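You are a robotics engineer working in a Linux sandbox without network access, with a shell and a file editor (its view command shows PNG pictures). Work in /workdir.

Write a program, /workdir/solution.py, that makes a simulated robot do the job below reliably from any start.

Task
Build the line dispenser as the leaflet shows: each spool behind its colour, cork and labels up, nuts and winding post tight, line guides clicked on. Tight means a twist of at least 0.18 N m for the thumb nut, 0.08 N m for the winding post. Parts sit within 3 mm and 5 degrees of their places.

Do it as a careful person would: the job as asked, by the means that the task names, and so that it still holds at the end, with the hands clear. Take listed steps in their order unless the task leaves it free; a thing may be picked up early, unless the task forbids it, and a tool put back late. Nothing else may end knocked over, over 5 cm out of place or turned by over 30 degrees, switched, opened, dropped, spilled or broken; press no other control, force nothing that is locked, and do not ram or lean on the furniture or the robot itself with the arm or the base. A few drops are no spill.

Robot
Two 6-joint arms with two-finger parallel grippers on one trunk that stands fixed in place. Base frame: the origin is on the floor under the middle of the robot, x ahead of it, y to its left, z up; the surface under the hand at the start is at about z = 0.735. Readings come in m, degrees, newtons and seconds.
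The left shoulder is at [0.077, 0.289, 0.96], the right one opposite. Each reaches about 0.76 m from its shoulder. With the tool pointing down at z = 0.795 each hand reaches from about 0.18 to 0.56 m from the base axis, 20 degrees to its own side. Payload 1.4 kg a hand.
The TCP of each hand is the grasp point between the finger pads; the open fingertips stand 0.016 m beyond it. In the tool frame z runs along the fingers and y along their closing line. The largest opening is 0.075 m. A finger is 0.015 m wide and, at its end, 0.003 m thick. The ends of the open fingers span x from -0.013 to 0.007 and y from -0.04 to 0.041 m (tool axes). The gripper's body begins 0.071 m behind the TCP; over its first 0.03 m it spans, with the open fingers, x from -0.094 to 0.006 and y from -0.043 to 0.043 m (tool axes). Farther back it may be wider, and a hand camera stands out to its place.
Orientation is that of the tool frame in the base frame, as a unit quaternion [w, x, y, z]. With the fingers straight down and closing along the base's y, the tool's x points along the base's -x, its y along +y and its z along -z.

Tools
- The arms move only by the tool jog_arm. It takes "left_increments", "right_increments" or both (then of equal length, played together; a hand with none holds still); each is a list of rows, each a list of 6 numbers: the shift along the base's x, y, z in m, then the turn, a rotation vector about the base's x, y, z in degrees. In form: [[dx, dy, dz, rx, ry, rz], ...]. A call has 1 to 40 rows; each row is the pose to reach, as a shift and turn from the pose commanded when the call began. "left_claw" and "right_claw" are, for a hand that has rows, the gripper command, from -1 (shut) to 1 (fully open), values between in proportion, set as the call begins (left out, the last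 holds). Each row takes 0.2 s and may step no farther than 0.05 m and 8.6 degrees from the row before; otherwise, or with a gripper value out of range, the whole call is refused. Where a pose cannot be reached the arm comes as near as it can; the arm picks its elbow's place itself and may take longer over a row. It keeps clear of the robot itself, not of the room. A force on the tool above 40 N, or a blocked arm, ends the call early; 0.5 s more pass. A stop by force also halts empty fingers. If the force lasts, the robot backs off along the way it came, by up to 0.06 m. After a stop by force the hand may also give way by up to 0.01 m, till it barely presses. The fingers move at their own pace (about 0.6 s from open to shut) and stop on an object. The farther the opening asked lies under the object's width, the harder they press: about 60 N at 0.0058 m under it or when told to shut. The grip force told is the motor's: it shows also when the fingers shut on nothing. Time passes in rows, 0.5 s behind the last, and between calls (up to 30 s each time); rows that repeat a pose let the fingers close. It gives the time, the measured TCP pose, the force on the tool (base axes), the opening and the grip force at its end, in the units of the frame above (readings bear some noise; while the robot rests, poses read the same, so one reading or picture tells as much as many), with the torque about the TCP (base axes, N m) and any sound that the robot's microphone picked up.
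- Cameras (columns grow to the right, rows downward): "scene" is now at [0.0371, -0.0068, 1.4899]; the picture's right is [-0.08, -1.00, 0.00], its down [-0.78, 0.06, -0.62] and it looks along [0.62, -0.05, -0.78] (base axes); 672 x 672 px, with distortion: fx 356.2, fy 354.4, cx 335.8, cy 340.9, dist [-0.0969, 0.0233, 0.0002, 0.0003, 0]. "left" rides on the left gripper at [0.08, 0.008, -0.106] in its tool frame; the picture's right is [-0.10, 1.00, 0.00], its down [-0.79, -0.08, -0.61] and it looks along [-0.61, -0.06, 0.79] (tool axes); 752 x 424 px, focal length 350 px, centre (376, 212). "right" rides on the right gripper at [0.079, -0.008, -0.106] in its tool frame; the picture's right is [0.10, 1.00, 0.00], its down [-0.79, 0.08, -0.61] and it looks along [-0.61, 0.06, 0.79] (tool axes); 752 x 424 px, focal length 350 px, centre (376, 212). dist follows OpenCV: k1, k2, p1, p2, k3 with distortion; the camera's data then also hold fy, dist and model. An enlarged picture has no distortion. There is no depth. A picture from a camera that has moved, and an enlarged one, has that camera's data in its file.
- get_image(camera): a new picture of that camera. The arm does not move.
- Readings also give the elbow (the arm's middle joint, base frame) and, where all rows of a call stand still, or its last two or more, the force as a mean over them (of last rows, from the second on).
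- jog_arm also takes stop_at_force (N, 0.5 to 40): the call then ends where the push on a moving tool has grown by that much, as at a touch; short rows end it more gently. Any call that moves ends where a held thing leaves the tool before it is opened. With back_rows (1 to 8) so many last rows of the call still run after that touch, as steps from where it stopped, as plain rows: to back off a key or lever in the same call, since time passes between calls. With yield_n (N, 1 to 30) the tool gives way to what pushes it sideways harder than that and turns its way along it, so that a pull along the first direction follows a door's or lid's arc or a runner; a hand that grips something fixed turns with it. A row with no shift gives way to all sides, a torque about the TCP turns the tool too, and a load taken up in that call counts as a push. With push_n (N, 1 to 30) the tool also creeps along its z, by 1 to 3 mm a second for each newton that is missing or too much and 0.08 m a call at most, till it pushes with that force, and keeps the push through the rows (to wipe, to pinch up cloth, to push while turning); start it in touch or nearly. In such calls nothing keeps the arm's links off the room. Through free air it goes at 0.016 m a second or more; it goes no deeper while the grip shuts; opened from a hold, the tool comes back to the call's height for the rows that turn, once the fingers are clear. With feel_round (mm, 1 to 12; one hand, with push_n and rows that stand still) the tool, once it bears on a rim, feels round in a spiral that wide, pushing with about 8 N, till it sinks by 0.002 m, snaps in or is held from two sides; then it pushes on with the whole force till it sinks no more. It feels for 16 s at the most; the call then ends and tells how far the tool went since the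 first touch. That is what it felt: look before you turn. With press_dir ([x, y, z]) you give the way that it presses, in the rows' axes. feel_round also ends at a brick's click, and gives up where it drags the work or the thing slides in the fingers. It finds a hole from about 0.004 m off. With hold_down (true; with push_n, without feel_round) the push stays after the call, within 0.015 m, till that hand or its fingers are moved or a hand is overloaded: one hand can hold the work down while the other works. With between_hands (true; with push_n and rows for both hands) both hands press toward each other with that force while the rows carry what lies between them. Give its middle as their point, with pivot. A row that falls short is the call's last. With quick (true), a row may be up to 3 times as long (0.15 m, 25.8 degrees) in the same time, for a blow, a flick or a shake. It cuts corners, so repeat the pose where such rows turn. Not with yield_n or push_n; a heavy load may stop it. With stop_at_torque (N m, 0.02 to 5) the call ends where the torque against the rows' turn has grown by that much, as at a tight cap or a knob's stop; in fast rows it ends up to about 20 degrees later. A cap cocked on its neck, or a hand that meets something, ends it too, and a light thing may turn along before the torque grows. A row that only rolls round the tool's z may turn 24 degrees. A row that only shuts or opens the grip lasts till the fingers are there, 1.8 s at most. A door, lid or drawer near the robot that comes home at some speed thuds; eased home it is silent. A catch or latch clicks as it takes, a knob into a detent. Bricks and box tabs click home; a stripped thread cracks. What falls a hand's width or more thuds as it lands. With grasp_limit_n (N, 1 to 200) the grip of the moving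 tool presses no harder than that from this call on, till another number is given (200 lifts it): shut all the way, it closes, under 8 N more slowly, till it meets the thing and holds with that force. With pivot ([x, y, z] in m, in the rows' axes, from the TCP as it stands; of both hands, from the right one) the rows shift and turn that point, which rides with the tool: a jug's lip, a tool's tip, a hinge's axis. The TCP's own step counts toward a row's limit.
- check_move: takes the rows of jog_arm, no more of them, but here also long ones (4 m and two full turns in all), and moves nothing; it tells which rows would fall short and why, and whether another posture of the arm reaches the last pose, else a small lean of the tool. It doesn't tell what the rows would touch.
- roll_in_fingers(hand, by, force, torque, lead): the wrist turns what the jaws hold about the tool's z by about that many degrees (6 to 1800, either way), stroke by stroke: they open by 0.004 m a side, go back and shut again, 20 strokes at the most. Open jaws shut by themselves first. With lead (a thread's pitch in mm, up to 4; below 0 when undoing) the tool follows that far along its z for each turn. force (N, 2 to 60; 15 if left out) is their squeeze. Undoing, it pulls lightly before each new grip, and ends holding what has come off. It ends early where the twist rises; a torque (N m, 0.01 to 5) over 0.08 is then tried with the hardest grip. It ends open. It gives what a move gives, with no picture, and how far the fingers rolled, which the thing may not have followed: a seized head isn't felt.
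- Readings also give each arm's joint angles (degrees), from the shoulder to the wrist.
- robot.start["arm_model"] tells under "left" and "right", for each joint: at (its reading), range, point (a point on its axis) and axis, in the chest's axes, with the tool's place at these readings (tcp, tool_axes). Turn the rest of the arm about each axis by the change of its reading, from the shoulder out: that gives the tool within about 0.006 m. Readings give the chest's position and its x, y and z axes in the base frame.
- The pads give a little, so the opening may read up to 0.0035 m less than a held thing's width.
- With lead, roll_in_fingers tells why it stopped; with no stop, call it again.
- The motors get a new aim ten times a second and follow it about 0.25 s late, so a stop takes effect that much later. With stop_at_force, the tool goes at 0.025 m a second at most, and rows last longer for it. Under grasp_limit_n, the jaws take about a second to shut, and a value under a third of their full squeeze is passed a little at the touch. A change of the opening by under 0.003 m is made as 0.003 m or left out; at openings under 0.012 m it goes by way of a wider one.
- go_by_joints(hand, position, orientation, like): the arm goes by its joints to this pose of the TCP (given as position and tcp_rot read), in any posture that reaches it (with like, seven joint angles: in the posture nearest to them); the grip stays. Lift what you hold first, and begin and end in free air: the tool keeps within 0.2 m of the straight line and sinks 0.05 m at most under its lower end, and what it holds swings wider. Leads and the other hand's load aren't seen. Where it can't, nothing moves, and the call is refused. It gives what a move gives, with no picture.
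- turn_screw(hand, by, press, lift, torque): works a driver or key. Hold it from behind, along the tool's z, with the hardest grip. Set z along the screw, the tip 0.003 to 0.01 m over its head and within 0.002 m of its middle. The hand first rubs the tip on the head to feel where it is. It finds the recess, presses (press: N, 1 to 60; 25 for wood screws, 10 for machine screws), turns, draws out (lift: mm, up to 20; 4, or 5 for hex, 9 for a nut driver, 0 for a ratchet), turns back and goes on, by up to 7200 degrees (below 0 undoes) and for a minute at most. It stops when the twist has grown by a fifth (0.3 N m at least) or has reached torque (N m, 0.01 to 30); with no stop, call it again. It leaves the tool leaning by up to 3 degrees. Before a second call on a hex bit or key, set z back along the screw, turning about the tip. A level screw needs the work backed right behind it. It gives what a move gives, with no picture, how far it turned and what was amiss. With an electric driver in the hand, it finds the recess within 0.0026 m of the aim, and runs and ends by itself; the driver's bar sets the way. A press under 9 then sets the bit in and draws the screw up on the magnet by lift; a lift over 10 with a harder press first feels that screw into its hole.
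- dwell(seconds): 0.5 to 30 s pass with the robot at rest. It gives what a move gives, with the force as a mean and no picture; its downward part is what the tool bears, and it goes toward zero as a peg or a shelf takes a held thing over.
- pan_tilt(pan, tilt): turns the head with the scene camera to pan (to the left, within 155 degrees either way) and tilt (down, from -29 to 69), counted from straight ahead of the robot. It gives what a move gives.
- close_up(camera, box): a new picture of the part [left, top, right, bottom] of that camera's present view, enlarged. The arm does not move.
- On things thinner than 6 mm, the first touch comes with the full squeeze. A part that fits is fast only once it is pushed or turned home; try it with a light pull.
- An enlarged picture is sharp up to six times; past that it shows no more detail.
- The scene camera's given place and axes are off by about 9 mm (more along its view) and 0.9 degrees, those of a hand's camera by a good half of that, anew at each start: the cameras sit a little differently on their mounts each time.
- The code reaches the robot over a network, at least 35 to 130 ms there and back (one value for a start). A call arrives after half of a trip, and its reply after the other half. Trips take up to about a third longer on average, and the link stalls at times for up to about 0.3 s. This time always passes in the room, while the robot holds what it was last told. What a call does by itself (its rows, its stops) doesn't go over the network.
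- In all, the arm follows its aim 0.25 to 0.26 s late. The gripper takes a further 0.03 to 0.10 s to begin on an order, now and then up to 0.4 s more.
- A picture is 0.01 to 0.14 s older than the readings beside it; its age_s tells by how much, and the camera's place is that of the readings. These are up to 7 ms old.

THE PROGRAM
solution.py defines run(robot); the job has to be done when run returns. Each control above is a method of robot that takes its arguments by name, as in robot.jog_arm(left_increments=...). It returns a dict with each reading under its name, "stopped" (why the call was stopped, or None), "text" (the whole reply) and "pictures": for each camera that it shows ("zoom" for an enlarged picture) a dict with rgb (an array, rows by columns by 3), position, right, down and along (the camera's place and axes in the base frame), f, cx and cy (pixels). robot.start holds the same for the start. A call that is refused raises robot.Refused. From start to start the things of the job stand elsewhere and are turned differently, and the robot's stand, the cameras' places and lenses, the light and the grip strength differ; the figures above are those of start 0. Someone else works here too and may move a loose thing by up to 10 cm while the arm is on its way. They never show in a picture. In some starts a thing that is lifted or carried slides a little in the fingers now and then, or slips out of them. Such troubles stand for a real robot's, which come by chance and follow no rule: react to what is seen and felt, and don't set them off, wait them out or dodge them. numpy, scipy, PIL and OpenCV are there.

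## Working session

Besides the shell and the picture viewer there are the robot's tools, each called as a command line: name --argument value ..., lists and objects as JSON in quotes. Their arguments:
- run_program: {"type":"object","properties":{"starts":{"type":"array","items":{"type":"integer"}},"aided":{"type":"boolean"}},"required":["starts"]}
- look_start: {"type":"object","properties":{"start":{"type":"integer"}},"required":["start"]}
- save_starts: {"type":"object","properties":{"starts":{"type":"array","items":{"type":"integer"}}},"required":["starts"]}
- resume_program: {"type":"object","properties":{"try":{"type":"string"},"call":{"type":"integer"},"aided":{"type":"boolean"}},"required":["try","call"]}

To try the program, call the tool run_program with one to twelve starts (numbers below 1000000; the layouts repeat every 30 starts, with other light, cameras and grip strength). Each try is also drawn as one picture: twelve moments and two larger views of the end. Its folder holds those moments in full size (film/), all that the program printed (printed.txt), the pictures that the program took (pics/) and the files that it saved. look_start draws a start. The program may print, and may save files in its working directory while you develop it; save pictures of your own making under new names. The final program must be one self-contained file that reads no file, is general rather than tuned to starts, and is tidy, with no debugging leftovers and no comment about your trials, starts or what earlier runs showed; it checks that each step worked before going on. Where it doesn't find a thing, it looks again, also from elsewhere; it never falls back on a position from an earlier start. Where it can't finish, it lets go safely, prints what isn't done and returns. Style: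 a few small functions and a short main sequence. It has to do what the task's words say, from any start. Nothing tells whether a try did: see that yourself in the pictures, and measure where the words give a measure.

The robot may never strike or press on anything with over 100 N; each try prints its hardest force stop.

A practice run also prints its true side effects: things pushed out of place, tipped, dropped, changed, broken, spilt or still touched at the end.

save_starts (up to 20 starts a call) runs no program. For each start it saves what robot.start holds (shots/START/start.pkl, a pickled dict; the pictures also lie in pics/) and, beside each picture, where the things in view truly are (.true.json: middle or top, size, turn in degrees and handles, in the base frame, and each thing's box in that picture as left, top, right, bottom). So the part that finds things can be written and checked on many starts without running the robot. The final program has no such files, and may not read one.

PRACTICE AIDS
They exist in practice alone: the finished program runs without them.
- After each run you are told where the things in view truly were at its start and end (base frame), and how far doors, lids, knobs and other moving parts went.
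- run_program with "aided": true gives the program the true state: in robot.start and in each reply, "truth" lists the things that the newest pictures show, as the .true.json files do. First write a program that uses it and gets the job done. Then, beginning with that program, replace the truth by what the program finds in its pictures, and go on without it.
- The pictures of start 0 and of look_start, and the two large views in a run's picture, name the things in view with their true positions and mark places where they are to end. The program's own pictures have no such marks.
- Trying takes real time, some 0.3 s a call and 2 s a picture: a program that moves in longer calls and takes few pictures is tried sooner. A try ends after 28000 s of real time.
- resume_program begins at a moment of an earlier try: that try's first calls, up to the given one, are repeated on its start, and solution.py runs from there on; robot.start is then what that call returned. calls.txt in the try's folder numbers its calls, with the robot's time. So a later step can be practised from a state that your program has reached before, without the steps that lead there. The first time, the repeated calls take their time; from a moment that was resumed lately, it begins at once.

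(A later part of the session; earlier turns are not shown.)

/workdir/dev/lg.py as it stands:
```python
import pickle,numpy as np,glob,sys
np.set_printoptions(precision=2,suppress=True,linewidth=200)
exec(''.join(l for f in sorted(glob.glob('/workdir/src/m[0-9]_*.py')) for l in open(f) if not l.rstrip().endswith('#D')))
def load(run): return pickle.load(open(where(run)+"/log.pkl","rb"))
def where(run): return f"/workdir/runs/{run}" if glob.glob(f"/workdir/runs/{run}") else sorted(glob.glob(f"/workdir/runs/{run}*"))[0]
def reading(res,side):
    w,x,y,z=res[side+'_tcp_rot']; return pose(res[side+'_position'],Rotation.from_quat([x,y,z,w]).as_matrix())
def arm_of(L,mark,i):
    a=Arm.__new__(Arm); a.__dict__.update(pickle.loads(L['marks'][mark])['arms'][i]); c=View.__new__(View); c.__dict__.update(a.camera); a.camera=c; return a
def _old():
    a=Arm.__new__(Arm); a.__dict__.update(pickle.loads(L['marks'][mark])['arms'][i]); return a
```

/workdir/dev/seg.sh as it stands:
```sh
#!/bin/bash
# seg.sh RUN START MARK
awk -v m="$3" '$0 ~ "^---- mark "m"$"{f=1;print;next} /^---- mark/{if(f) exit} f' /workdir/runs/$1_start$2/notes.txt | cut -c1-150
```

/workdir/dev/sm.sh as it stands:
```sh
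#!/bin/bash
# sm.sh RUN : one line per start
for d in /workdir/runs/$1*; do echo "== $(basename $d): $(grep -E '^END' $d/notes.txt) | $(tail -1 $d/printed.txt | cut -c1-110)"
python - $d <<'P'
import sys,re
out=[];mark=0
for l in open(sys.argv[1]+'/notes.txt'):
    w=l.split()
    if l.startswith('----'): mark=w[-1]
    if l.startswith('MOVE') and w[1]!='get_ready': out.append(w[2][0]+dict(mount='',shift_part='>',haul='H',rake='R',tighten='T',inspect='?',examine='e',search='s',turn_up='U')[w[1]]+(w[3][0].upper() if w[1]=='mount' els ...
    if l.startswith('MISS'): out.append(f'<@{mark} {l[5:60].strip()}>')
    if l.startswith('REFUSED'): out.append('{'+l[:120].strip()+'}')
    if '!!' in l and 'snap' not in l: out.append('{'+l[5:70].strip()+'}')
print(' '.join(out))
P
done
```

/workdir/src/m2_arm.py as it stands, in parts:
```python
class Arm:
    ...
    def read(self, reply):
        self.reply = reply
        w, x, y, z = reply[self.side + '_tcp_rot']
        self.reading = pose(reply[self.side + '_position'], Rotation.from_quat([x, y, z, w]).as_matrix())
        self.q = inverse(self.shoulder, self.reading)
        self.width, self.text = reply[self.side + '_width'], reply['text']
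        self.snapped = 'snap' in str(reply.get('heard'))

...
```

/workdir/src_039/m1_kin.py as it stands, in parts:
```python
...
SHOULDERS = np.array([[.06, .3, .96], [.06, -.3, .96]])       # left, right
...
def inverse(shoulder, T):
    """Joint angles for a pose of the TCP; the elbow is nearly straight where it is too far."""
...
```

```bash
cd /workdir/dev; bash sm.sh 040 | cut -c1-900; ls ../pics | head -50; ls /workdir
```

```text
== 040_start318: END t=1848.2 call=1025 pics=233 | The line dispenser is built.
l>d rHs rHs l>d rD lD rRd r>d rD l>s rS l>s lS lS rN rTn rN rTn rN rTn rG rG rG rP lTp
== 040_start320: END t=2175.8 call=1209 pics=284 | The line dispenser is built.
l>d l>s lHs l>d l>d lHs rHs lD lD {254 stopped in row 1 (left hand): it sank and bears again, or is} l>s l>s lRd l>d lD lS lS lS rN lTn rN {649 stopped in row 1 (right hand): it sank and bears again, or is} lTn r>n rN {813 stopped in row 1 (right hand): it sank and bears again, or is} rTn rG {957 right hand out of reach, approached as far as the arm can: ro} <@930 a pose is out of reach> l?g rG rG {1035 stopped in row 3 (right hand): the arm was blocked; the comm} <@1005 stopped in row 3 (right hand): the arm was blocked; the> r?g reg rG rP rTp
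== 040_start322: END t=1751.5 call=978 pics=220 | The line dispenser is built.
rHs lD lD l>d lD l>s lS lRs l>s lS lS rN rTn rN lTn rN lTn rG rG rG {841 stopped in row 1 (right hand): it sank and bears again, or is} r>p lP lTp
== 040_start325: END t=2025.6 call=1142 pics=279 | The line dispenser is built.
r>d lHs rHs lD rD lRd l>s l>d lD lS lRs <@308 the spool is not where it was> les lRs l>s lS lS rN <@425 the base is not where it was> l?n ren rN rHs lTn rN lTn r>n rN rTn rG rG rG rP rTp
== 040_start326: END t=1839.9 call=1034 pics=236 | The line dispenser is built.
lHs rHs lD l>d lD lRd lRd l>d lD lS lRs l>s lS lS rN lTn rN rTn r>n rN rTn lHn rG {869 stopped in row 1 (right hand): it sank and bears again, or is} rG rG rP rTp
== 040_start327: END t=2665.1 call=1447 pics=432 | The line dispenser is built.
l>d lHs lHs lD lD lD l>s lS lRs lRs les lUs les lS lS rN lTn rN lTn r>n lN lTn rG rG r>g lG <@918 the hand does not come to rest in its place> l?g reg lG <@970 the hand does not come to rest in its place> l?g reg lG <@1022 the hand does not come to rest in its place> l?g reg lG <@1074 the hand does not come to rest in its place> l?g reg lG <@1126 the hand does not come to rest in its place> l?g reg lG <@1178 the hand does not come to rest in its place> l?g reg lG <@1230 the hand does not come to rest in its place> l?g reg lG r>p lP lTp
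== 040_start329: END t=2136.5 call=1176 pics=264 | The line dispenser is built.
l>d r>d l>s l>s l>d lHs l>d l>s l>d lHs l>d rHs lD lD {377 stopped in row 1 (left hand): it sank and bears again, or is} lD lS l>s lS lS r>n lN lTn rN lTn rN rTn rG rG rG rP rTp
== 040_start334: END t=1861.3 call=1020 pics=242 | The line dispenser is built.
rHs l>d rD <@85 the disc has the wrong colour> r?d led l>d rD r>d rD r>d rD rS l>s rS lS rN rTn rN rTn rN rTn rG {853 stopped in row 1 (right hand): it sank and bears again, or is} rG rG {916 stopped in row 1 (right hand): it sank and bears again, or is} rP rTp
== 040_start336: END t=1972.8 call=1074 pics=267 | The line dispenser is built.
lHs lHs lD <@85 the disc is not where it was> l?d led lD l>d lD lRd l>d lD lS lS lS <@345 the spool does not go onto its pin> r?s les lS rN lTn rN lTn rN rTn rG rG {937 stopped in row 1 (right hand): it sank and bears again, or is} rG rP {1001 stopped in row 1 (right hand): it sank and bears again, or i} rTp
== 040_start343: END t=1992.8 call=1070 pics=244 | The line dispenser is built.
l>s {46 stopped in row 1 (left hand): the held thing left the tool; th} <@33 it has slipped out of the fingers> les l>s rHs {102 stopped in row 1 (right hand): the force on the tool passed i} <@83 stopped in row 1 (right hand): the force on the tool pa> lHs lHs r>d rD l>d lD r>d rD lS l>s rS lS rN rTn rN rTn rN lTn rG {897 stopped in row 1 (right hand): it sank and bears again, or is} rG rG rP lTp
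== 040_start358: END t=2191.7 call=1209 pics=318 | The line dispenser is built.
l>d lHs lHs lD lD rD lS l>s lS lS r>n lN lTn rN <@469 the hand does not come to rest in its place> l?n ren ren rN <@549 the hand does not come to rest in its place> l?n rN {638 stopped in row 7 (right hand): the held thing left the tool;} <@620 it has slipped out of the fingers> l?n ren ren ren rN {706 stopped in row 1 (right hand): it sank and bears again, or is} lTn lsn ren ren rN lTn r>g lG rG rG rP {1135 stopped in row 1 (right hand): it sank and bears again, or i} rTp
a.png
b.png
m0.png
m1.png
m2.png
m3.png
m4.png
__pycache__
dev
dump.py
dump2.py
pics
runs
shots
solution.py
src
src_030
src_032
src_033
src_036
src_039
start0
```

View /workdir/runs/040_start358/film.png

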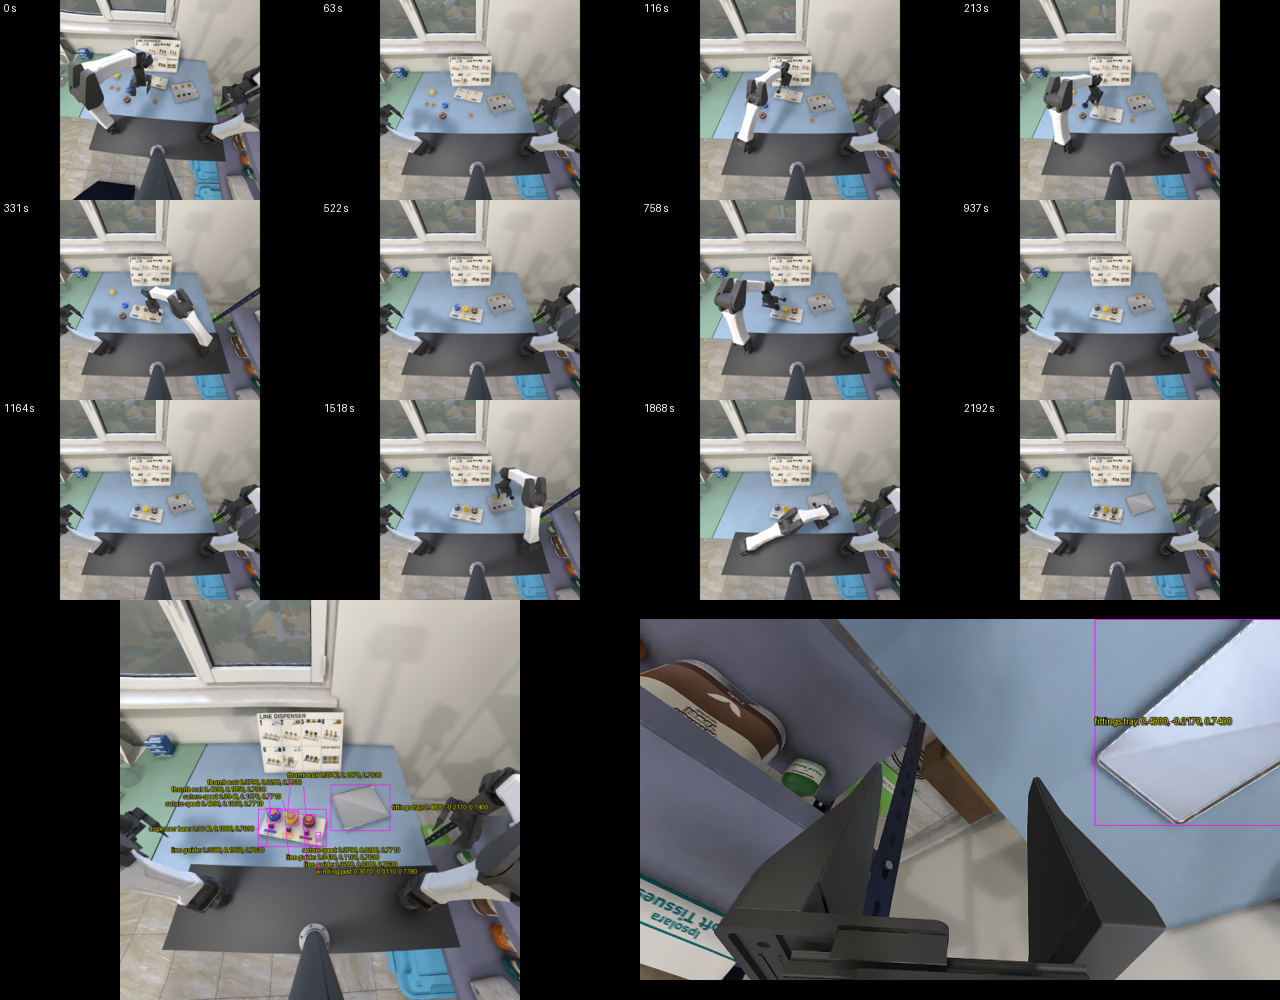

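```bash
cd /workdir/dev; ls ../runs | head -8; ls ../runs/001*/pics | head -20; bash seg.sh 040 327 918 | tail -42 | cut -c1-120; bash seg.sh 040 358 469 | tail -24
```

```text
003_start10
004_start10
005_start9
006_start9
007_start10
008_start20
009_start0
009_start13
---- mark 918
SCENE -0.46 [363.  93.] 56.0 2 of 2 offset [15.32 12.52 -0.  ] t=1692.6 call=921 pics=214
MOVE mount left guide  [ 365.5  -155.13] -160 tilt 15 guide brown [ 68.  -24.1] -180
guide score 0.66 113 moved [ -6.66 -28.21   6.57] [-0.34  0.59 -0.  ]
guide score 0.71 115 moved [ 4.22 -6.98  3.86] [-0.79  0.02  0.58]
  off [ -4.71   8.57 -12.37] [ 0.48  0.29 -0.54]
guide score 0.76 116 moved [-0.95  2.11  0.06] [-1.13 -0.13  0.3 ]
  off [-4.74  7.08 -4.43] [ 0.24  0.2  -0.42]
guide score 0.78 114 moved [ 0.55 -0.84  0.15] [-0.91 -0.28  0.37]
  off [-5.27  8.31 -4.97] [ 0.57  0.16 -0.2 ]
guide score 0.76 112 moved [ 2.7  -3.97  5.31] [-1.58 -0.63 -0.05]
  off [-4.12  5.48  0.18] [-1.29 -0.68  0.02]
guide score 0.77 114 moved [-1.95  2.77 -4.73] [-1.   -0.35  0.14]
  off [-4.63  7.85  2.44] [-0.16 -0.05 -0.17]
guide score 0.77 113 moved [-0.03  0.14 -0.15] [-0.82 -0.46  0.28]
  off [ -7.44  11.83 -11.18] [ 1.36  0.77 -0.12]
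guide score 0.76 113 moved [ 0.43 -1.27  2.32] [-1.02 -0.4  -0.39]
  off [-2.77  5.44  3.75] [-1.31 -0.64  0.4 ]
guide score 0.8 110 moved [ 2.19 -2.77  2.04] [-1.41 -0.44 -0.32]
  off [-8.43 11.8  -7.47] [0.4  0.14 0.39]
MISS the hand does not come to rest in its place
  creep [0.27 0.33 0.4 ]
  creep [0.27 0.33 0.4 ]
shut 0.027 [-1.15  0.4   0.2 ]
base 157 [362.33 114.09] -98.49 lean [1.16 4.14] sag -10.51
nut score 0.64 84 moved [ 0.43  0.11 -0.63] [-0.17 -0.45 -0.01]
held [ 1.38 -0.25 22.72] w 0.027 T [0.398, 0.088, 0.842] tilt 1
base 170 [362.46 118.27] -98.31 lean [1.2  4.07] sag -10.49
  off [-0.61 -6.86 -6.66] [-0.74  0.17  0.  ]
base 172 [362.5  118.47] -98.3 lean [1.21 4.05] sag -10.75
  off [-3.94 -5.46 -7.52] [-0.69  0.56  0.01]
base 164 [362.33 118.07] -98.33 lean [1.24 4.06] sag -10.74
  off [-2.72 -3.58 -2.61] [-0.01  0.01 -0.03]
base 167 [362.23 118.28] -98.31 lean [1.21 4.1 ] sag -11.13
  off [-2.99 -4.49 -5.97] [-0.36  0.37  0.07]
base 164 [363.   119.45] -98.32 lean [1.26 4.08] sag -11.08
  off [-2.98 -3.66 -2.35] [-0.06  0.14  0.07]
base 167 [362.99 118.97] -98.33 lean [1.25 4.04] sag -10.98
  off [-3.86 -4.26 -4.67] [-0.25  0.27  0.03]
base 163 [361.98 117.93] -98.34 lean [1.26 4.04] sag -10.95
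  off [-2.58 -1.94 -0.44] [ 0.27 -0.25  0.12]
base 167 [362.58 118.78] -98.32 lean [1.24 4.08] sag -10.59
  off [-4.62 -6.06 -4.54] [-0.85  0.4   0.01]
down [ 530.6  -187.69  734.48] T [0.53, -0.195, 0.748] tilt 10
MISS the hand does not come to rest in its placels: cannot access '../runs/001*/pics': No such file or directory
```

```bash
cd /workdir/dev; cat > st4.py <<'EOF'
"""hover outcome against the elbow angle"""
exec(open('/workdir/dev/lg.py').read())
import re
rows=[]
for d in sorted(glob.glob('/workdir/runs/0[34][089]_*')):
    if not glob.glob(d+'/log.pkl') or d.split('/')[-1][:3]=='030': continue
    L=pickle.load(open(d+'/log.pkl','rb')); 
    log=L['log']
    # settle calls are followed by a picture; take the elbow angle at each kept fit with the off note after it
    lines=open(d+'/notes.txt').read().split('\n'); K=[k for k in L['kept'] if not k['kind'].startswith(('wide','close'))]
    bycall={e[0]:e for e in log}; i=-1; side=None; n=0
    for l in lines:
        if l.startswith('MOVE'): side=l.split()[2]; skill=l.split()[1]; n=0
        if ' score ' in l or l.startswith('base '): pass
    break
L=load('040_start327')
for run,side,lo,hi in (('040_start327','left',925,962),('040_start358','right',490,525),('040_start320','right',950,958),('040_start320','right',1025,1036)):
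    print(run)
    for n,name,kw,res,p in load(run)['log']:
        if lo<=n<=hi and name=='jog_arm': print(n,inverse(SHOULDERS[int(side=='right')],reading(res,side)).round(1),np.array(res[side+'_joint angles']),np.array(res[side+'_position'])*1e3)
EOF
python st4.py | cut -c1-170; bash seg.sh 040 320 930 | tail -12;  bash seg.sh 040 320 1005 | tail -12
```

```text
040_start327
925 [-58.1  66.3  36.4  55.6   3.7  12. ] [ 58.1  66.4   0.   36.1  55.8  86.2 -12. ] [ 356.3 -178.8  831.3]
926 [-58.   75.9  23.9  61.5   3.4  11.4] [ 58.1  75.9   0.   23.9  61.5  86.7 -11.4] [ 357.4 -178.9  799.5]
928 [-58.1  74.2  25.7  61.2   3.3  11. ] [ 58.1  74.1   0.   25.9  61.1  86.7 -10.9] [ 356.4 -178.3  807.5]
930 [-58.1  74.9  24.2  62.2   3.   10.4] [ 58.1  74.9   0.   24.3  62.1  86.9 -10.5] [ 356.4 -177.9  807.1]
932 [-58.1  74.2  23.7  61.4   3.2  10.2] [ 58.1  74.7   0.   22.6  61.9  86.8 -10.2] [ 360.3 -184.8  817.6]
934 [-58.   74.4  23.7  62.5   3.2  10.3] [ 58.   74.4   0.   23.6  62.6  86.8 -10.4] [ 357.8 -179.6  815.1]
936 [-58.1  75.8  23.7  62.8   3.   10. ] [ 58.1  76.    0.   23.3  63.   87.1 -10.1] [ 354.9 -175.4  801.3]
938 [-58.   73.6  24.6  61.1   3.2   9.9] [58.  74.2  0.  23.4 61.8 86.8 -9.9] [ 360.1 -183.2  818.6]
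940 [-58.2  75.   23.7  62.5   3.   10.1] [ 58.1  75.7   0.   22.3  63.1  86.9 -10.2] [ 356.6 -179.5  809.4]
942 [-58.2  76.   23.7  62.9   3.   10.2] [ 58.2  76.4   0.   22.9  63.3  87.  -10.2] [ 353.8 -175.   798.9]
943 [-58.3  75.5  25.   62.    2.9  10.1] [ 58.3  75.4   0.   25.   62.   87.  -10.2] [ 353.3 -175.4  798.4]
944 [-58.3  75.9  25.7  62.4   3.   10.2] [ 58.3  75.9   0.   25.8  62.3  87.  -10.2] [ 349.5 -170.6  790.5]
945 [-58.3  61.9  41.   54.8   2.7  10.1] [ 58.2  61.9   0.   40.9  55.   87.2 -10.2] [ 352.3 -173.1  849.5]
946 [ 59.8   3.9 103.3  68.2   0.8   0.9] [-59.8   3.9   0.  103.3  68.2  89.2  -0.9] [194.8 528.3 965.2]
950 [-24.2  34.8  82.   59.2   1.   -0.6] [24.3 34.8  0.  81.9 59.3 89.1  0.5] [413.6 137.3 877.2]
952 [-24.3  34.8  81.9  59.4   1.   -0.6] [24.3 34.8  0.  81.8 59.4 89.   0.6] [413.5 136.8 877.7]
955 [-24.2  28.2  88.3  59.7   1.1  -0.6] [24.2 28.2  0.  88.3 59.8 89.   0.6] [389.2 148.1 894.3]
958 [-20.4  33.   79.4  62.9   0.9   2.6] [20.4 33.1  0.  79.4 63.  89.  -2.6] [424.2 163.7 900.3]
961 [-28.   33.2  79.   63.2   1.1  -3.6] [28.  33.2  0.  78.9 63.3 88.9  3.6] [401.1 111.8 901. ]
040_start358
491 [52.3 71.4 24.8 70.5  0.8 -0.1] [52.3 71.6  0.  24.4 70.7 90.7 -0.2] [387.6 120.1 833.7]
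493 [52.4 71.5 23.7 71.1  0.8 -0.1] [52.4 72.5  0.  21.7 72.1 90.9 -0.1] [388.4 122.1 837.3]
495 [52.4 71.8 23.7 71.1  0.8 -0. ] [52.4 72.1  0.  22.9 71.5 90.9  0. ] [387.5 121.  834.9]
497 [52.5 70.3 25.7 69.9  0.9 -0. ] [52.5 70.6  0.  25.2 70.1 91.   0. ] [387.8 122.3 839.1]
499 [52.4 71.7 24.  71.5  1.1  0. ] [52.4 71.8  0.  23.8 71.6 91.   0. ] [386.3 119.  834.6]
501 [52.3 71.3 24.1 71.7  1.  -0.1] [52.3 71.6  0.  23.3 72.2 91.  -0.1] [386.4 118.2 837.7]
503 [13.8 54.4 70.2 44.1  0.8  1. ] [13.8 54.4  0.  70.2 44.1 90.8  1. ] [ 521.3 -188.6  780.1]
504 [13.6 52.6 71.8 41.7  1.1  1.4] [13.6 52.6  0.  71.9 41.6 91.2  1.4] [ 527.7 -189.   787.2]
505 [13.6 53.5 71.8 41.   1.1  1.4] [13.7 53.4  0.  72.  40.9 91.2  1.5] [ 527.8 -188.8  780.3]
506 [13.6 54.  72.1 40.   1.1  1.4] [13.7 54.   0.  72.1 40.  91.2  1.5] [ 528.7 -188.5  775.2]
507 [13.7 54.6 72.5 39.1  1.1  1.4] [13.7 54.6  0.  72.6 39.1 91.2  1.5] [ 528.1 -188.2  768.9]
508 [13.7 55.1 72.6 38.5  1.2  1.4] [13.7 55.1  0.  72.6 38.4 91.2  1.5] [ 528.8 -188.   765.1]
509 [13.7 55.1 72.6 38.4  1.3  1.5] [13.7 55.1  0.  72.6 38.4 91.2  1.5] [ 528.8 -188.1  764.6]
511 [13.6 54.9 72.6 38.5  1.1  1.3] [13.6 54.9  0.  72.6 38.5 91.2  1.4] [ 529.3 -188.7  766.1]
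512 [13.6 54.9 72.6 38.5  1.2  1.4] [13.6 54.9  0.  72.6 38.5 91.2  1.4] [ 529.2 -188.5  766.2]
513 [13.6 51.7 70.7 43.3  1.2  1.4] [13.6 51.7  0.  70.6 43.3 91.2  1.4] [ 530.1 -188.9  799.5]
514 [13.5 51.8 70.6 43.8  1.1  1.4] [13.6 51.8  0.  70.6 43.8 91.2  1.4] [ 528.1 -189.5  798.5]
515 [13.5 51.9 70.5 43.8  1.1  1.4] [13.6 51.8  0.  70.6 43.8 91.2  1.4] [ 528.2 -189.4  798.5]
516 [13.4 49.8 66.9 49.2  1.1  1.4] [13.4 49.8  0.  66.9 49.2 91.1  1.3] [ 530.6 -190.1  830.2]
517 [13.6 49.8 64.5 53.4  1.3  1.4] [13.5 49.7  0.  64.7 53.3 91.2  1.3] [ 524.8 -190.5  839.9]
518 [-38.5  -4.4 113.5  66.4   1.1   0.2] [-38.5  -4.4   0.  113.5  66.4  91.1   0.1] [ 235.  -442.9  956.8]
522 [-38.5  -4.5 113.7  66.4   1.1   0.1] [-38.6  -4.5   0.  113.7  66.5  91.1   0.1] [ 234.  -442.5  956.5]
524 [-38.5  -4.5 113.7  66.4   1.1   0.1] [-38.6  -4.5   0.  113.7  66.5  91.1   0.1] [ 233.9 -442.5  956.5]
040_start320
950 [ 59.5  59.4  58.1  61.1  -1.8 -48. ] [ 59.5  59.4   0.   58.2  61.1  88.3 -48. ] [321.2  89.8 792.3]
952 [ 59.6  60.3  58.5  60.   -1.7 -47.9] [ 59.6  60.3   0.   58.5  60.   88.3 -47.9] [321.   90.  783.8]
953 [ 59.6  60.3  58.6  59.9  -1.7 -47.8] [ 59.6  60.3   0.   58.6  59.9  88.3 -47.8] [320.6  90.2 783.3]
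954 [ 58.7  59.5  60.4  58.4  -3.1 -48.9] [ 58.8  59.4   0.   60.5  58.3  86.9 -48.9] [323.6  87.7 781.6]
955 [ 58.9  62.   58.   59.7  -3.3 -48.8] [ 59.   62.    0.   58.   59.7  86.7 -48.8] [321.3  88.4 771.5]
956 [ 58.8  62.1  57.   60.7  -3.2 -48.9] [ 58.8  62.2   0.   56.9  60.7  86.8 -48.8] [323.2  88.1 774.3]
957 [ 58.9  62.4  56.1  61.6  -3.3 -48.8] [ 58.9  62.2   0.   56.4  61.4  86.7 -48.8] [322.1  89.2 776.5]
958 [ 58.9  62.4  56.1  61.6  -3.3 -48.8] [ 58.9  62.2   0.   56.4  61.4  86.7 -48.8] [322.1  89.2 776.5]
040_start320
1025 [ 38.6  34.2 103.2  38.1 -10.7 -68.6] [ 38.6  34.2   0.  103.1  38.2  79.3 -68.6] [364.  -69.  793.4]
1027 [ 38.6  34.8 103.8  36.7 -10.7 -68.6] [ 38.6  34.9   0.  103.7  36.8  79.3 -68.6] [363.7 -69.1 786.7]
1028 [ 38.7  35.5 104.   36.5 -10.7 -68.3] [ 38.7  35.6   0.  103.9  36.7  79.3 -68.4] [361.5 -70.5 782. ]
1029 [ 38.8  35.7 103.9  36.6 -10.6 -68.4] [ 38.8  35.7   0.  103.9  36.6  79.3 -68.4] [361.3 -70.1 781.2]
1030 [ 38.9  35.7 104.   36.5 -10.6 -68.1] [ 38.8  35.7   0.  104.   36.5  79.3 -68.2] [360.4 -70.2 780.8]
1031 [ 38.8  35.8 104.   36.5 -10.7 -68.1] [ 38.8  35.8   0.  104.   36.5  79.3 -68.2] [360.1 -70.2 780.3]
1032 [ 38.2  35.8 103.7  37.5 -11.6 -69.2] [ 38.1  35.7   0.  103.8  37.5  78.4 -69.2] [360.1 -72.9 781.1]
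1033 [ 38.5  37.6 102.7  38.7 -11.4 -68.9] [ 38.5  37.5   0.  102.8  38.6  78.6 -68.9] [356.2 -74.  773.9]
1034 [ 38.5  37.6 102.9  38.4 -11.4 -68.8] [ 38.5  37.6   0.  102.8  38.4  78.7 -68.8] [356.1 -73.9 773.2]
1035 [ 38.5  36.6 102.2  38.6 -11.2 -68.7] [ 38.5  36.6   0.  102.2  38.7  78.9 -68.7] [361.7 -70.7 781.7]
1036 [ 38.4  36.3 102.3  39.7 -11.2 -68.7] [ 38.5  36.4   0.  102.1  39.8  78.9 -68.7] [358.8 -73.4 783.3]
held [-1.76 -0.42 26.21] w 0.0129 T [0.32, 0.073, 0.827] tilt 2
base 113 [371.11  10.79] -72.44 lean [-1.56  1.  ] sag -4.42
  off [3.79 1.06 4.58] [ 0.21 -0.27 -0.27]
base 107 [371.18  11.64] -72.42 lean [-1.65  1.1 ] sag -5.18
  off [ 0.66 -0.48 -0.09] [ 0.29 -0.03 -0.04]
lined T-est [0.35 0.35 1.08] tilt 0 yaw 0.0
  press 3 h 6.42 xy [-0.6  0.4]
  felt h 4.77 [  2.41  -2.13 -10.7 ] 19 False
  !! 955 heard: snap
  press 16 h -5.36 xy [-2.31  0.72]
  !! 957 right hand out of reach, approached as far as the arm can: row 1 (row 1: the arm can't take that pose from this posture; short by 0.0 m and 3
MISS a pose is out of reach
  off [-1.18 -0.18 -1.37] [-0.12  0.28  0.13]
lined T-est [-0.1   0.06  5.38] tilt 0 yaw 0.0
  press 3 h 2.7 xy [-2.5  -1.49]
  press 8 h 1.9 xy [-2.7  -1.09]
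  press 12 h 1.49 xy [-3.6  -1.19]
  press 16 h 1.0 xy [-3.9  -1.19]
  felt h 1.84 [ -3.9   -3.91 -12.3 ] 24 False
  press 16 h -5.4 xy [-3.9  -1.08]
  press 20 h -6.1 xy [-4.   -0.98]
  !! 1035 stopped in row 3 (right hand): the arm was blocked; the commanded pose is now the measured one
down [ 555.21 -162.94  731.91] T [0.553, -0.168, 0.755] tilt 0
MISS stopped in row 3 (right hand): the arm was blocked; the commanded pose is now the measured one
```

```bash
cd /workdir/dev; cat > st5.py <<'EOF'
import re,glob,numpy as np
for f in sorted(glob.glob('/workdir/runs/0[34][90]_*/notes.txt')):
    if '030' in f: continue
    run=f.split('/')[-2]; kind=None; out=[]
    for l in open(f):
        if l.startswith('---- mark'): mark=l.split()[2]
        if l.startswith('MOVE'): w=l.split(); kind=w[3] if len(w)>3 and w[1]=='mount' else ''; held=False; first=True
        if kind!='guide': continue
        if l.startswith('guide score'): sc=l.split()[2]; mv=re.findall(r'\[(.*?)\]',l)[0].split()[2]
        if l.startswith('held'): h=re.findall(r'\[(.*?)\]',l)[0].split(); w=l.split(' w ')[1].split()[0]; s=(sc,mv)
        if l.startswith('lined T-est') and first:
            first=False; e=[float(x) for x in re.findall(r'\[(.*?)\]',l)[0].split()]
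            print(run[2:],mark,'w',w,'score',s[0],'moved',s[1],'heldx',h[0],'heldz',h[2],'err xy %.1f z %.1f'%(np.hypot(*e[:2]),e[2]))
EOF
python st5.py | sort -k17 -g | awk '{print $1,$2,$4,$6,$8,$10,$12,"|",$15,$17}' | column -t | pr -2 -t -w 170
```

```text
bash: column: command not found
```

```bash
cd /workdir/dev; python st5.py | sort -k17 -g | awk '{sub("_start",":",$1); print $1,$2,$4,"s"$6,"mv"$8,$10,$12,"|",$15,$17}' | paste - -
```

```text
0:343 871 0.0175 s0.58 mv3.47 -0.8 20.86 | 0.5 -3.7	0:343 905 0.0172 s0.6 mv2.77 -1.96 22.93 | 0.6 -2.8
9:300 897 0.013 s0.59 mv1.73 -2.33 23.78 | 0.9 -2.3	0:334 861 0.0172 s0.41 mv2.37 -4.33 23.41 | 0.8 -2.0
9:303 894 0.0133 s0.47 mv3.05 -1.92 22.18 | 1.1 -2.0	0:327 860 0.017 s0.46 mv1.27 -1.19 26.55 | 0.5 -1.8
9:303 926 0.0133 s0.2 mv3.6 -2.73 21.05 | 1.5 -1.8	9:305 1181 0.0132 s0.29 mv2.2 -1.84 22.38 | 0.6 -1.7
0:326 877 0.0132 s0.4 mv2.6 -2.05 21.87 | 0.4 -1.4	0:318 835 0.0172 s0.54 mv1. -2.71 24.87 | 0.9 -1.3
0:318 866 0.0172 s0.52 mv1.73 -1.59 25.4 | 0.7 -1.2	0:336 915 0.013 s0.18 mv1.45 -2.49 23.46 | 1.9 -1.2
0:325 985 0.013 s0.61 mv0.67 -2.42 24.33 | 0.2 -1.1	0:318 898 0.0172 s0.65 mv0.44 -2.75 24.23 | 0.5 -0.9
0:322 753 0.017 s0.53 mv1.55 -1.9 25.72 | 1.3 -0.8	9:300 927 0.013 s0.56 mv0.85 -2.83 25.51 | 0.5 -0.8
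0:320 1078 0.017 s0.58 mv2.14 4.38 26.71 | 0.7 -0.6	9:310 859 0.0129 s0.59 mv1.56 -2.89 23.82 | 0.3 -0.6
0:343 936 0.0175 s0.66 mv0.59 -2.46 23.55 | 0.8 -0.5	0:334 827 0.0168 s0.58 mv0.95 -2.92 24.78 | 0.2 -0.4
0:336 945 0.0133 s0.6 mv0.53 -1.82 24.13 | 0.4 -0.4	0:320 971 0.0129 s0.47 mv0.84 -2.55 25.23 | 0.8 -0.3
0:322 783 0.0173 s0.62 mv0.94 -1.69 25.03 | 1.0 -0.1	9:300 858 0.0132 s0.65 mv0.14 -2.71 25.06 | 0.4 -0.1
0:327 828 0.017 s0.43 mv-1.34 -2.76 27.67 | 0.9 -0.0	0:334 894 0.017 s0.45 mv1.37 -1.85 24.68 | 0.7 0.0
0:329 1017 0.0132 s0.58 mv1.53 -2.15 23.18 | 1.0 0.1	0:326 847 0.0132 s0.65 mv-0.18 -3.33 23.86 | 0.8 0.2
0:336 882 0.013 s0.35 mv-0.65 -3.59 26.7 | 0.4 0.4	0:327 1282 0.0173 s0.62 mv1.13 -5.58 19.72 | 1.3 0.5
0:329 1050 0.0135 s0.4 mv1.24 -0.97 24.24 | 0.8 0.5	9:303 859 0.0133 s0.4 mv1.55 -1.52 23.84 | 0.8 0.5
9:310 823 0.0132 s0.41 mv2.2 -2.36 22.84 | 1.4 0.5	0:326 908 0.0132 s0.65 mv1.23 -2.96 23.69 | 0.3 0.6
9:305 1300 0.013 s0.25 mv-0.14 0.57 27.68 | 1.8 0.7	9:309 913 0.0134 s0.48 mv2.03 -2.37 23.85 | 1.5 0.7
9:310 889 0.0132 s0.57 mv1.44 -2.77 23.4 | 1.2 0.7	9:309 990 0.0134 s0.15 mv1.69 -1.66 24.51 | 0.1 1.0
0:320 930 0.0129 s0.63 mv0.39 -1.76 26.21 | 0.5 1.1	0:325 952 0.0132 s0.33 mv1.5 -1.67 24.28 | 0.9 1.2
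0:329 983 0.0132 s0.6 mv-0.08 2.49 27.16 | 1.9 1.3	9:316 972 0.0173 s0.69 mv1.44 -1.3 22.93 | 2.3 1.3
0:325 1016 0.0134 s0.22 mv0.71 -2.05 23.91 | 0.8 1.5	0:358 1078 0.0135 s0.28 mv0.28 -1.35 24.89 | 2.2 1.5
9:305 1144 0.0132 s0.26 mv-0.1 -0.93 26.19 | 1.5 1.6	9:309 957 0.0134 s0.34 mv1.14 -2.62 25.29 | 0.9 1.6
9:311 909 0.0133 s0.78 mv0.23 -2.13 25.59 | 1.9 1.6	9:305 1213 0.0132 s0.2 mv0.77 3.2 25.94 | 0.3 2.0
0:358 1013 0.0135 s0.71 mv1.87 -1.99 24.3 | 1.4 2.3	0:358 1047 0.0169 s0.25 mv-1.49 -1.39 27.89 | 2.2 2.4
0:322 814 0.0132 s0.63 mv0.44 2.63 26.91 | 2.0 2.5	9:316 919 0.0173 s0.57 mv-0.15 -0.01 24.41 | 1.7 2.6
9:316 1031 0.0173 s0.63 mv-0.54 2.67 27.05 | 3.1 2.7	9:311 1046 0.0133 s0.61 mv-1.46 -2.69 26.2 | 1.9 2.8
9:311 1379 0.0133 s0.65 mv-0.93 -1.63 25.61 | 1.2 3.1	9:311 1178 0.0133 s0.69 mv-2.59 -2.88 29.3 | 3.1 5.0
9:311 941 0.0133 s0.66 mv-3.33 -3.17 27.78 | 2.6 5.3	0:320 1005 0.0133 s0.23 mv-4.9 0.96 31.09 | 0.1 5.4
9:311 1078 0.0133 s0.45 mv-3.45 -3.16 29.17 | 3.2 5.5	9:311 1278 0.0133 s0.66 mv-4.41 -1.7 30.72 | 2.9 5.9
```

```bash
cd /workdir/dev; bash seg.sh 040 336 345 | grep -v creep | cut -c1-120; bash seg.sh 040 325 425 | grep -v creep | cut -c1-120; bash seg.sh 040 325 308 | cut -c1-120
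```

```text
---- mark 345
SCENE -0.62 [342. -12.] -68.0 8 of 8 offset [ 8.55 15.23  0.  ] t=596.4 call=348 pics=117
MOVE mount left spool brown [501. 286.] -2 tilt 0 spool brown [68. 28.] -70
spool score 0.89 97 moved [-2.63  1.31 -2.77] [ 0.12  0.42 -0.04]
spool score 0.77 83 moved [ 0.87 -1.53 -0.26] [ 0.21 -0.21 -0.2 ]
  off [0.14 1.44 0.81] [-0.19 -0.24  0.24]
shut 0.0511 [-0.57 -0.63  1.29]
base 189 [344.82 -21.51] -68.5 lean [-0.93  1.44] sag -6.14
spool score 0.62 82 moved [-0.03 -0.21 -2.55] [ 0.07 -0.31 -0.02]
  face spool 0.25 0.83
held [-1.64  0.21 27.25] w 0.0511 T [0.39, -0.05, 0.819] tilt 2
base 187 [346.53 -20.92] -68.22 lean [-0.9   1.58] sag -4.77
  off [-2.49 -0.24  1.  ] [ 0.19  0.32 -0.29]
base 194 [346.17 -20.64] -68.19 lean [-0.89  1.64] sag -5.26
  off [ 0.24  0.16 -0.78] [-0.08  0.23 -0.17]
lined T-est [-0.8   2.15  1.77] tilt 0 yaw 80.0
  press 3 h 53.83 xy [-0.3 -0.6]
  felt h 54.51 [-3.18 -2.61 -6.7 ] 20 False
spool score 0.67 78 moved [ 0.02 -0.2   0.03] [-0.88 -0.11  0.01]
  face spool 0.28 0.83
held [-1.76  0.38 27.21] w 0.051 T [0.39, -0.063, 0.822] tilt 2
base 194 [346.03 -20.56] -68.21 lean [-0.88  1.57] sag -5.42
  off [-0.62  0.8  -6.71] [ 0.57  0.41 -0.08]
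base 188 [346.08 -20.59] -68.22 lean [-0.89  1.59] sag -5.19
  off [-0.96 -0.46  2.41] [-0.04 -0.18  0.03]
lined T-est [-0.48  1.99  1.59] tilt 1 yaw 80.0
  press 3 h 54.51 xy [ 1.1 -1.6]
  felt h 55.19 [-1.16 -6.32 -9.19] 20 False
spool score 0.7 78 moved [0.1  0.11 0.04] [0.02 0.1  0.  ]
  face spool 0.27 0.83
held [-1.62  0.36 27.18] w 0.051 T [0.39, -0.07, 0.817] tilt 2
base 188 [346.4  -20.61] -68.19 lean [-0.91  1.62] sag -5.2
  off [ 0.94 -0.66  2.82] [-0.4  -0.31  0.16]
base 197 [346.04 -20.61] -68.18 lean [-0.94  1.6 ] sag -4.87
  off [ 0.59 -0.58  1.12] [-0.18 -0.32 -0.22]
lined T-est [-0.84  1.47  0.88] tilt 0 yaw 80.0
  press 3 h 54.43 xy [ 0.59 -0.5 ]
  felt h 54.8 [-0.27 -4.91 -8.29] 20 False
spool score 0.7 80 moved [1.25 1.11 1.75] [ 0.72 -0.83 -0.03]
  face spool 0.27 0.83
held [ 0.1   0.31 25.47] w 0.051 T [0.396, -0.071, 0.817] tilt 2
down [500.97 286.88 730.98] T [0.503, 0.287, 0.75] tilt 2
MISS the spool does not go onto its pin
---- mark 425
SCENE -0.56 [339.  24.] -60.0 7 of 7 offset [ 3.85 22.96 -0.  ] t=726.0 call=428 pics=139
MOVE mount right nut  [ 563. -165.] 15 tilt 15 nut blue [-92.  28.] 118
nut score 0.87 97 moved [  8.93 -10.94  -0.03] [-0.13  0.67 -0.01]
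nut score 0.85 89 moved [-2.88  3.7   1.6 ] [ 0.37 -0.21  0.02]
  off [ 3.62 -3.77  1.02] [ 0.16 -0.03  0.11]
nut score 0.85 89 moved [-0.8  -0.39  0.02] [ 0.27 -0.29  0.  ]
  off [-2.28  0.93 -3.21] [-0.38  0.48  0.16]
shut 0.0264 [-0.46  0.62 -1.41]
down [ 567.69 -172.31  734.6 ] T [0.569, -0.174, 0.747] tilt 0
MISS the base is not where it was
---- mark 308
SCENE -0.56 [342.  24.] -60.0 9 of 9 offset [ 5.53 24.56 -0.  ] t=516.7 call=311 pics=98
MOVE rake left spool yellow [727. 265.] 0 48 90 [-0.05  0.   -0.  ]
spool score 0.9 91 moved [10.64  5.25 -6.27] [ 0.09 -1.08 -0.01]
spool score 0.0752 59 moved [-5.17 -6.95 -0.41] [0.2  0.41 0.25]
spool score 0.2 71 moved [-22.19 -21.49  -1.11] [0.13 0.31 0.06]
MISS the spool is not where it was
```

```bash
cd /workdir/dev; python kv.py 040_start325 430-452 kind=base cols=2 w=700; bash seg.sh 040 358 620 | cut -c1-120 | tail -5; awk '/^---- mark 620/{f=1} f' ../runs/040_start358/notes.txt | grep "^MOVE\|^MISS\|^EXAM\|^LIES\|^SCENE" | head -34 | cut -c1-150
```

```text
1
  creep [ 1.1  -0.29  2.22]
  creep [ 1.2  -0.19  2.12]
shut 0.0268 [-1.64  0.08 -1.92]
  !! 638 stopped in row 7 (right hand): the held thing left the tool; the commanded pose is now the measured one
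MISS it has slipped out of the fingers
SCENE -0.5 [363.  93.] -100.0 5 of 6 offset [  1.1  -27.71  -0.  ] t=1061.3 call=623 pics=182
MOVE mount right nut  [ 545. -270.] -16 tilt 0 nut yellow [-12.  28.] 60
MISS it has slipped out of the fingers
SCENE -0.5 [363.  93.] -100.0 6 of 6 offset [  1.1  -27.71  -0.  ] t=1100.0 call=646 pics=187
MOVE inspect left nut yellow [-12.  28.] 0
SCENE -0.5 [363.  93.] -100.0 6 of 6 offset [  1.47 -28.03  -0.  ] t=1123.2 call=664 pics=198
MOVE examine right nut  [ 547. -209.] 0
LIES nut 0.62 13.37 -0.0403
EXAMINED nut T [0.534, -0.188, 0.747] tilt 0
SCENE -0.5 [363.  93.] -100.0 6 of 6 offset [  1.47 -28.03  -0.  ] t=1142.6 call=671 pics=202
MOVE examine right nut  [ 526. -195.] 0
LIES nut 0.7 15.55 -0.0542
EXAMINED nut T [0.534, -0.188, 0.747] tilt 0
SCENE -0.5 [363.  93.] -100.0 5 of 6 offset [  1.47 -28.03  -0.  ] t=1163.5 call=678 pics=206
MOVE examine right nut  [ 547.01 -266.45] 0
LIES nut tipped by 110 degrees 0.0452 1.75 109.87
EXAMINED None T [0.537, -0.196, 0.763] tilt 0
SCENE -0.5 [363.  93.] -100.0 5 of 6 offset [  1.47 -28.03  -0.  ] t=1182.8 call=685 pics=210
MOVE mount right nut  [ 548.37 -187.23] -52 tilt 0 nut yellow [-12.  28.] 60
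SCENE -0.5 [357.  93.] -100.0 4 of 5 offset [ -4.06 -28.79  -0.  ] t=1239.5 call=717 pics=221
MOVE tighten left nut yellow [-12.  28.] 0
SCENE -0.5 [363.  93.] -100.0 4 of 5 offset [ -0.51 -29.22  -0.  ] t=1457.7 call=825 pics=230
MOVE search left nut brown [68. 28.] 0 to [363.  93.]
LIES nut tipped by 70 degrees 0.57 6.85 -11.56
EXAMINED None T [0.394, 0.107, 0.793] tilt 0
LIES nut tipped by 100 degrees 0.5 10.64 -55.7
EXAMINED nut tipped by 100 degrees T [0.534, -0.189, 0.747] tilt 0
SCENE -0.5 [363.  93.] -100.0 5 of 5 offset [ -0.51 -29.22  -0.  ] t=1489.4 call=837 pics=237
MOVE examine right nut  [ 533.38 -191.15] 0
LIES nut 0.82 20.3 0.11
EXAMINED nut T [0.534, -0.189, 0.747] tilt 0
SCENE -0.5 [363.  93.] -100.0 6 of 5 offset [ -0.51 -29.22  -0.  ] t=1508.2 call=844 pics=241
MOVE examine right nut  [ 518.8 -199.6] 0
LIES nut 0.83 20.22 -0.28
```

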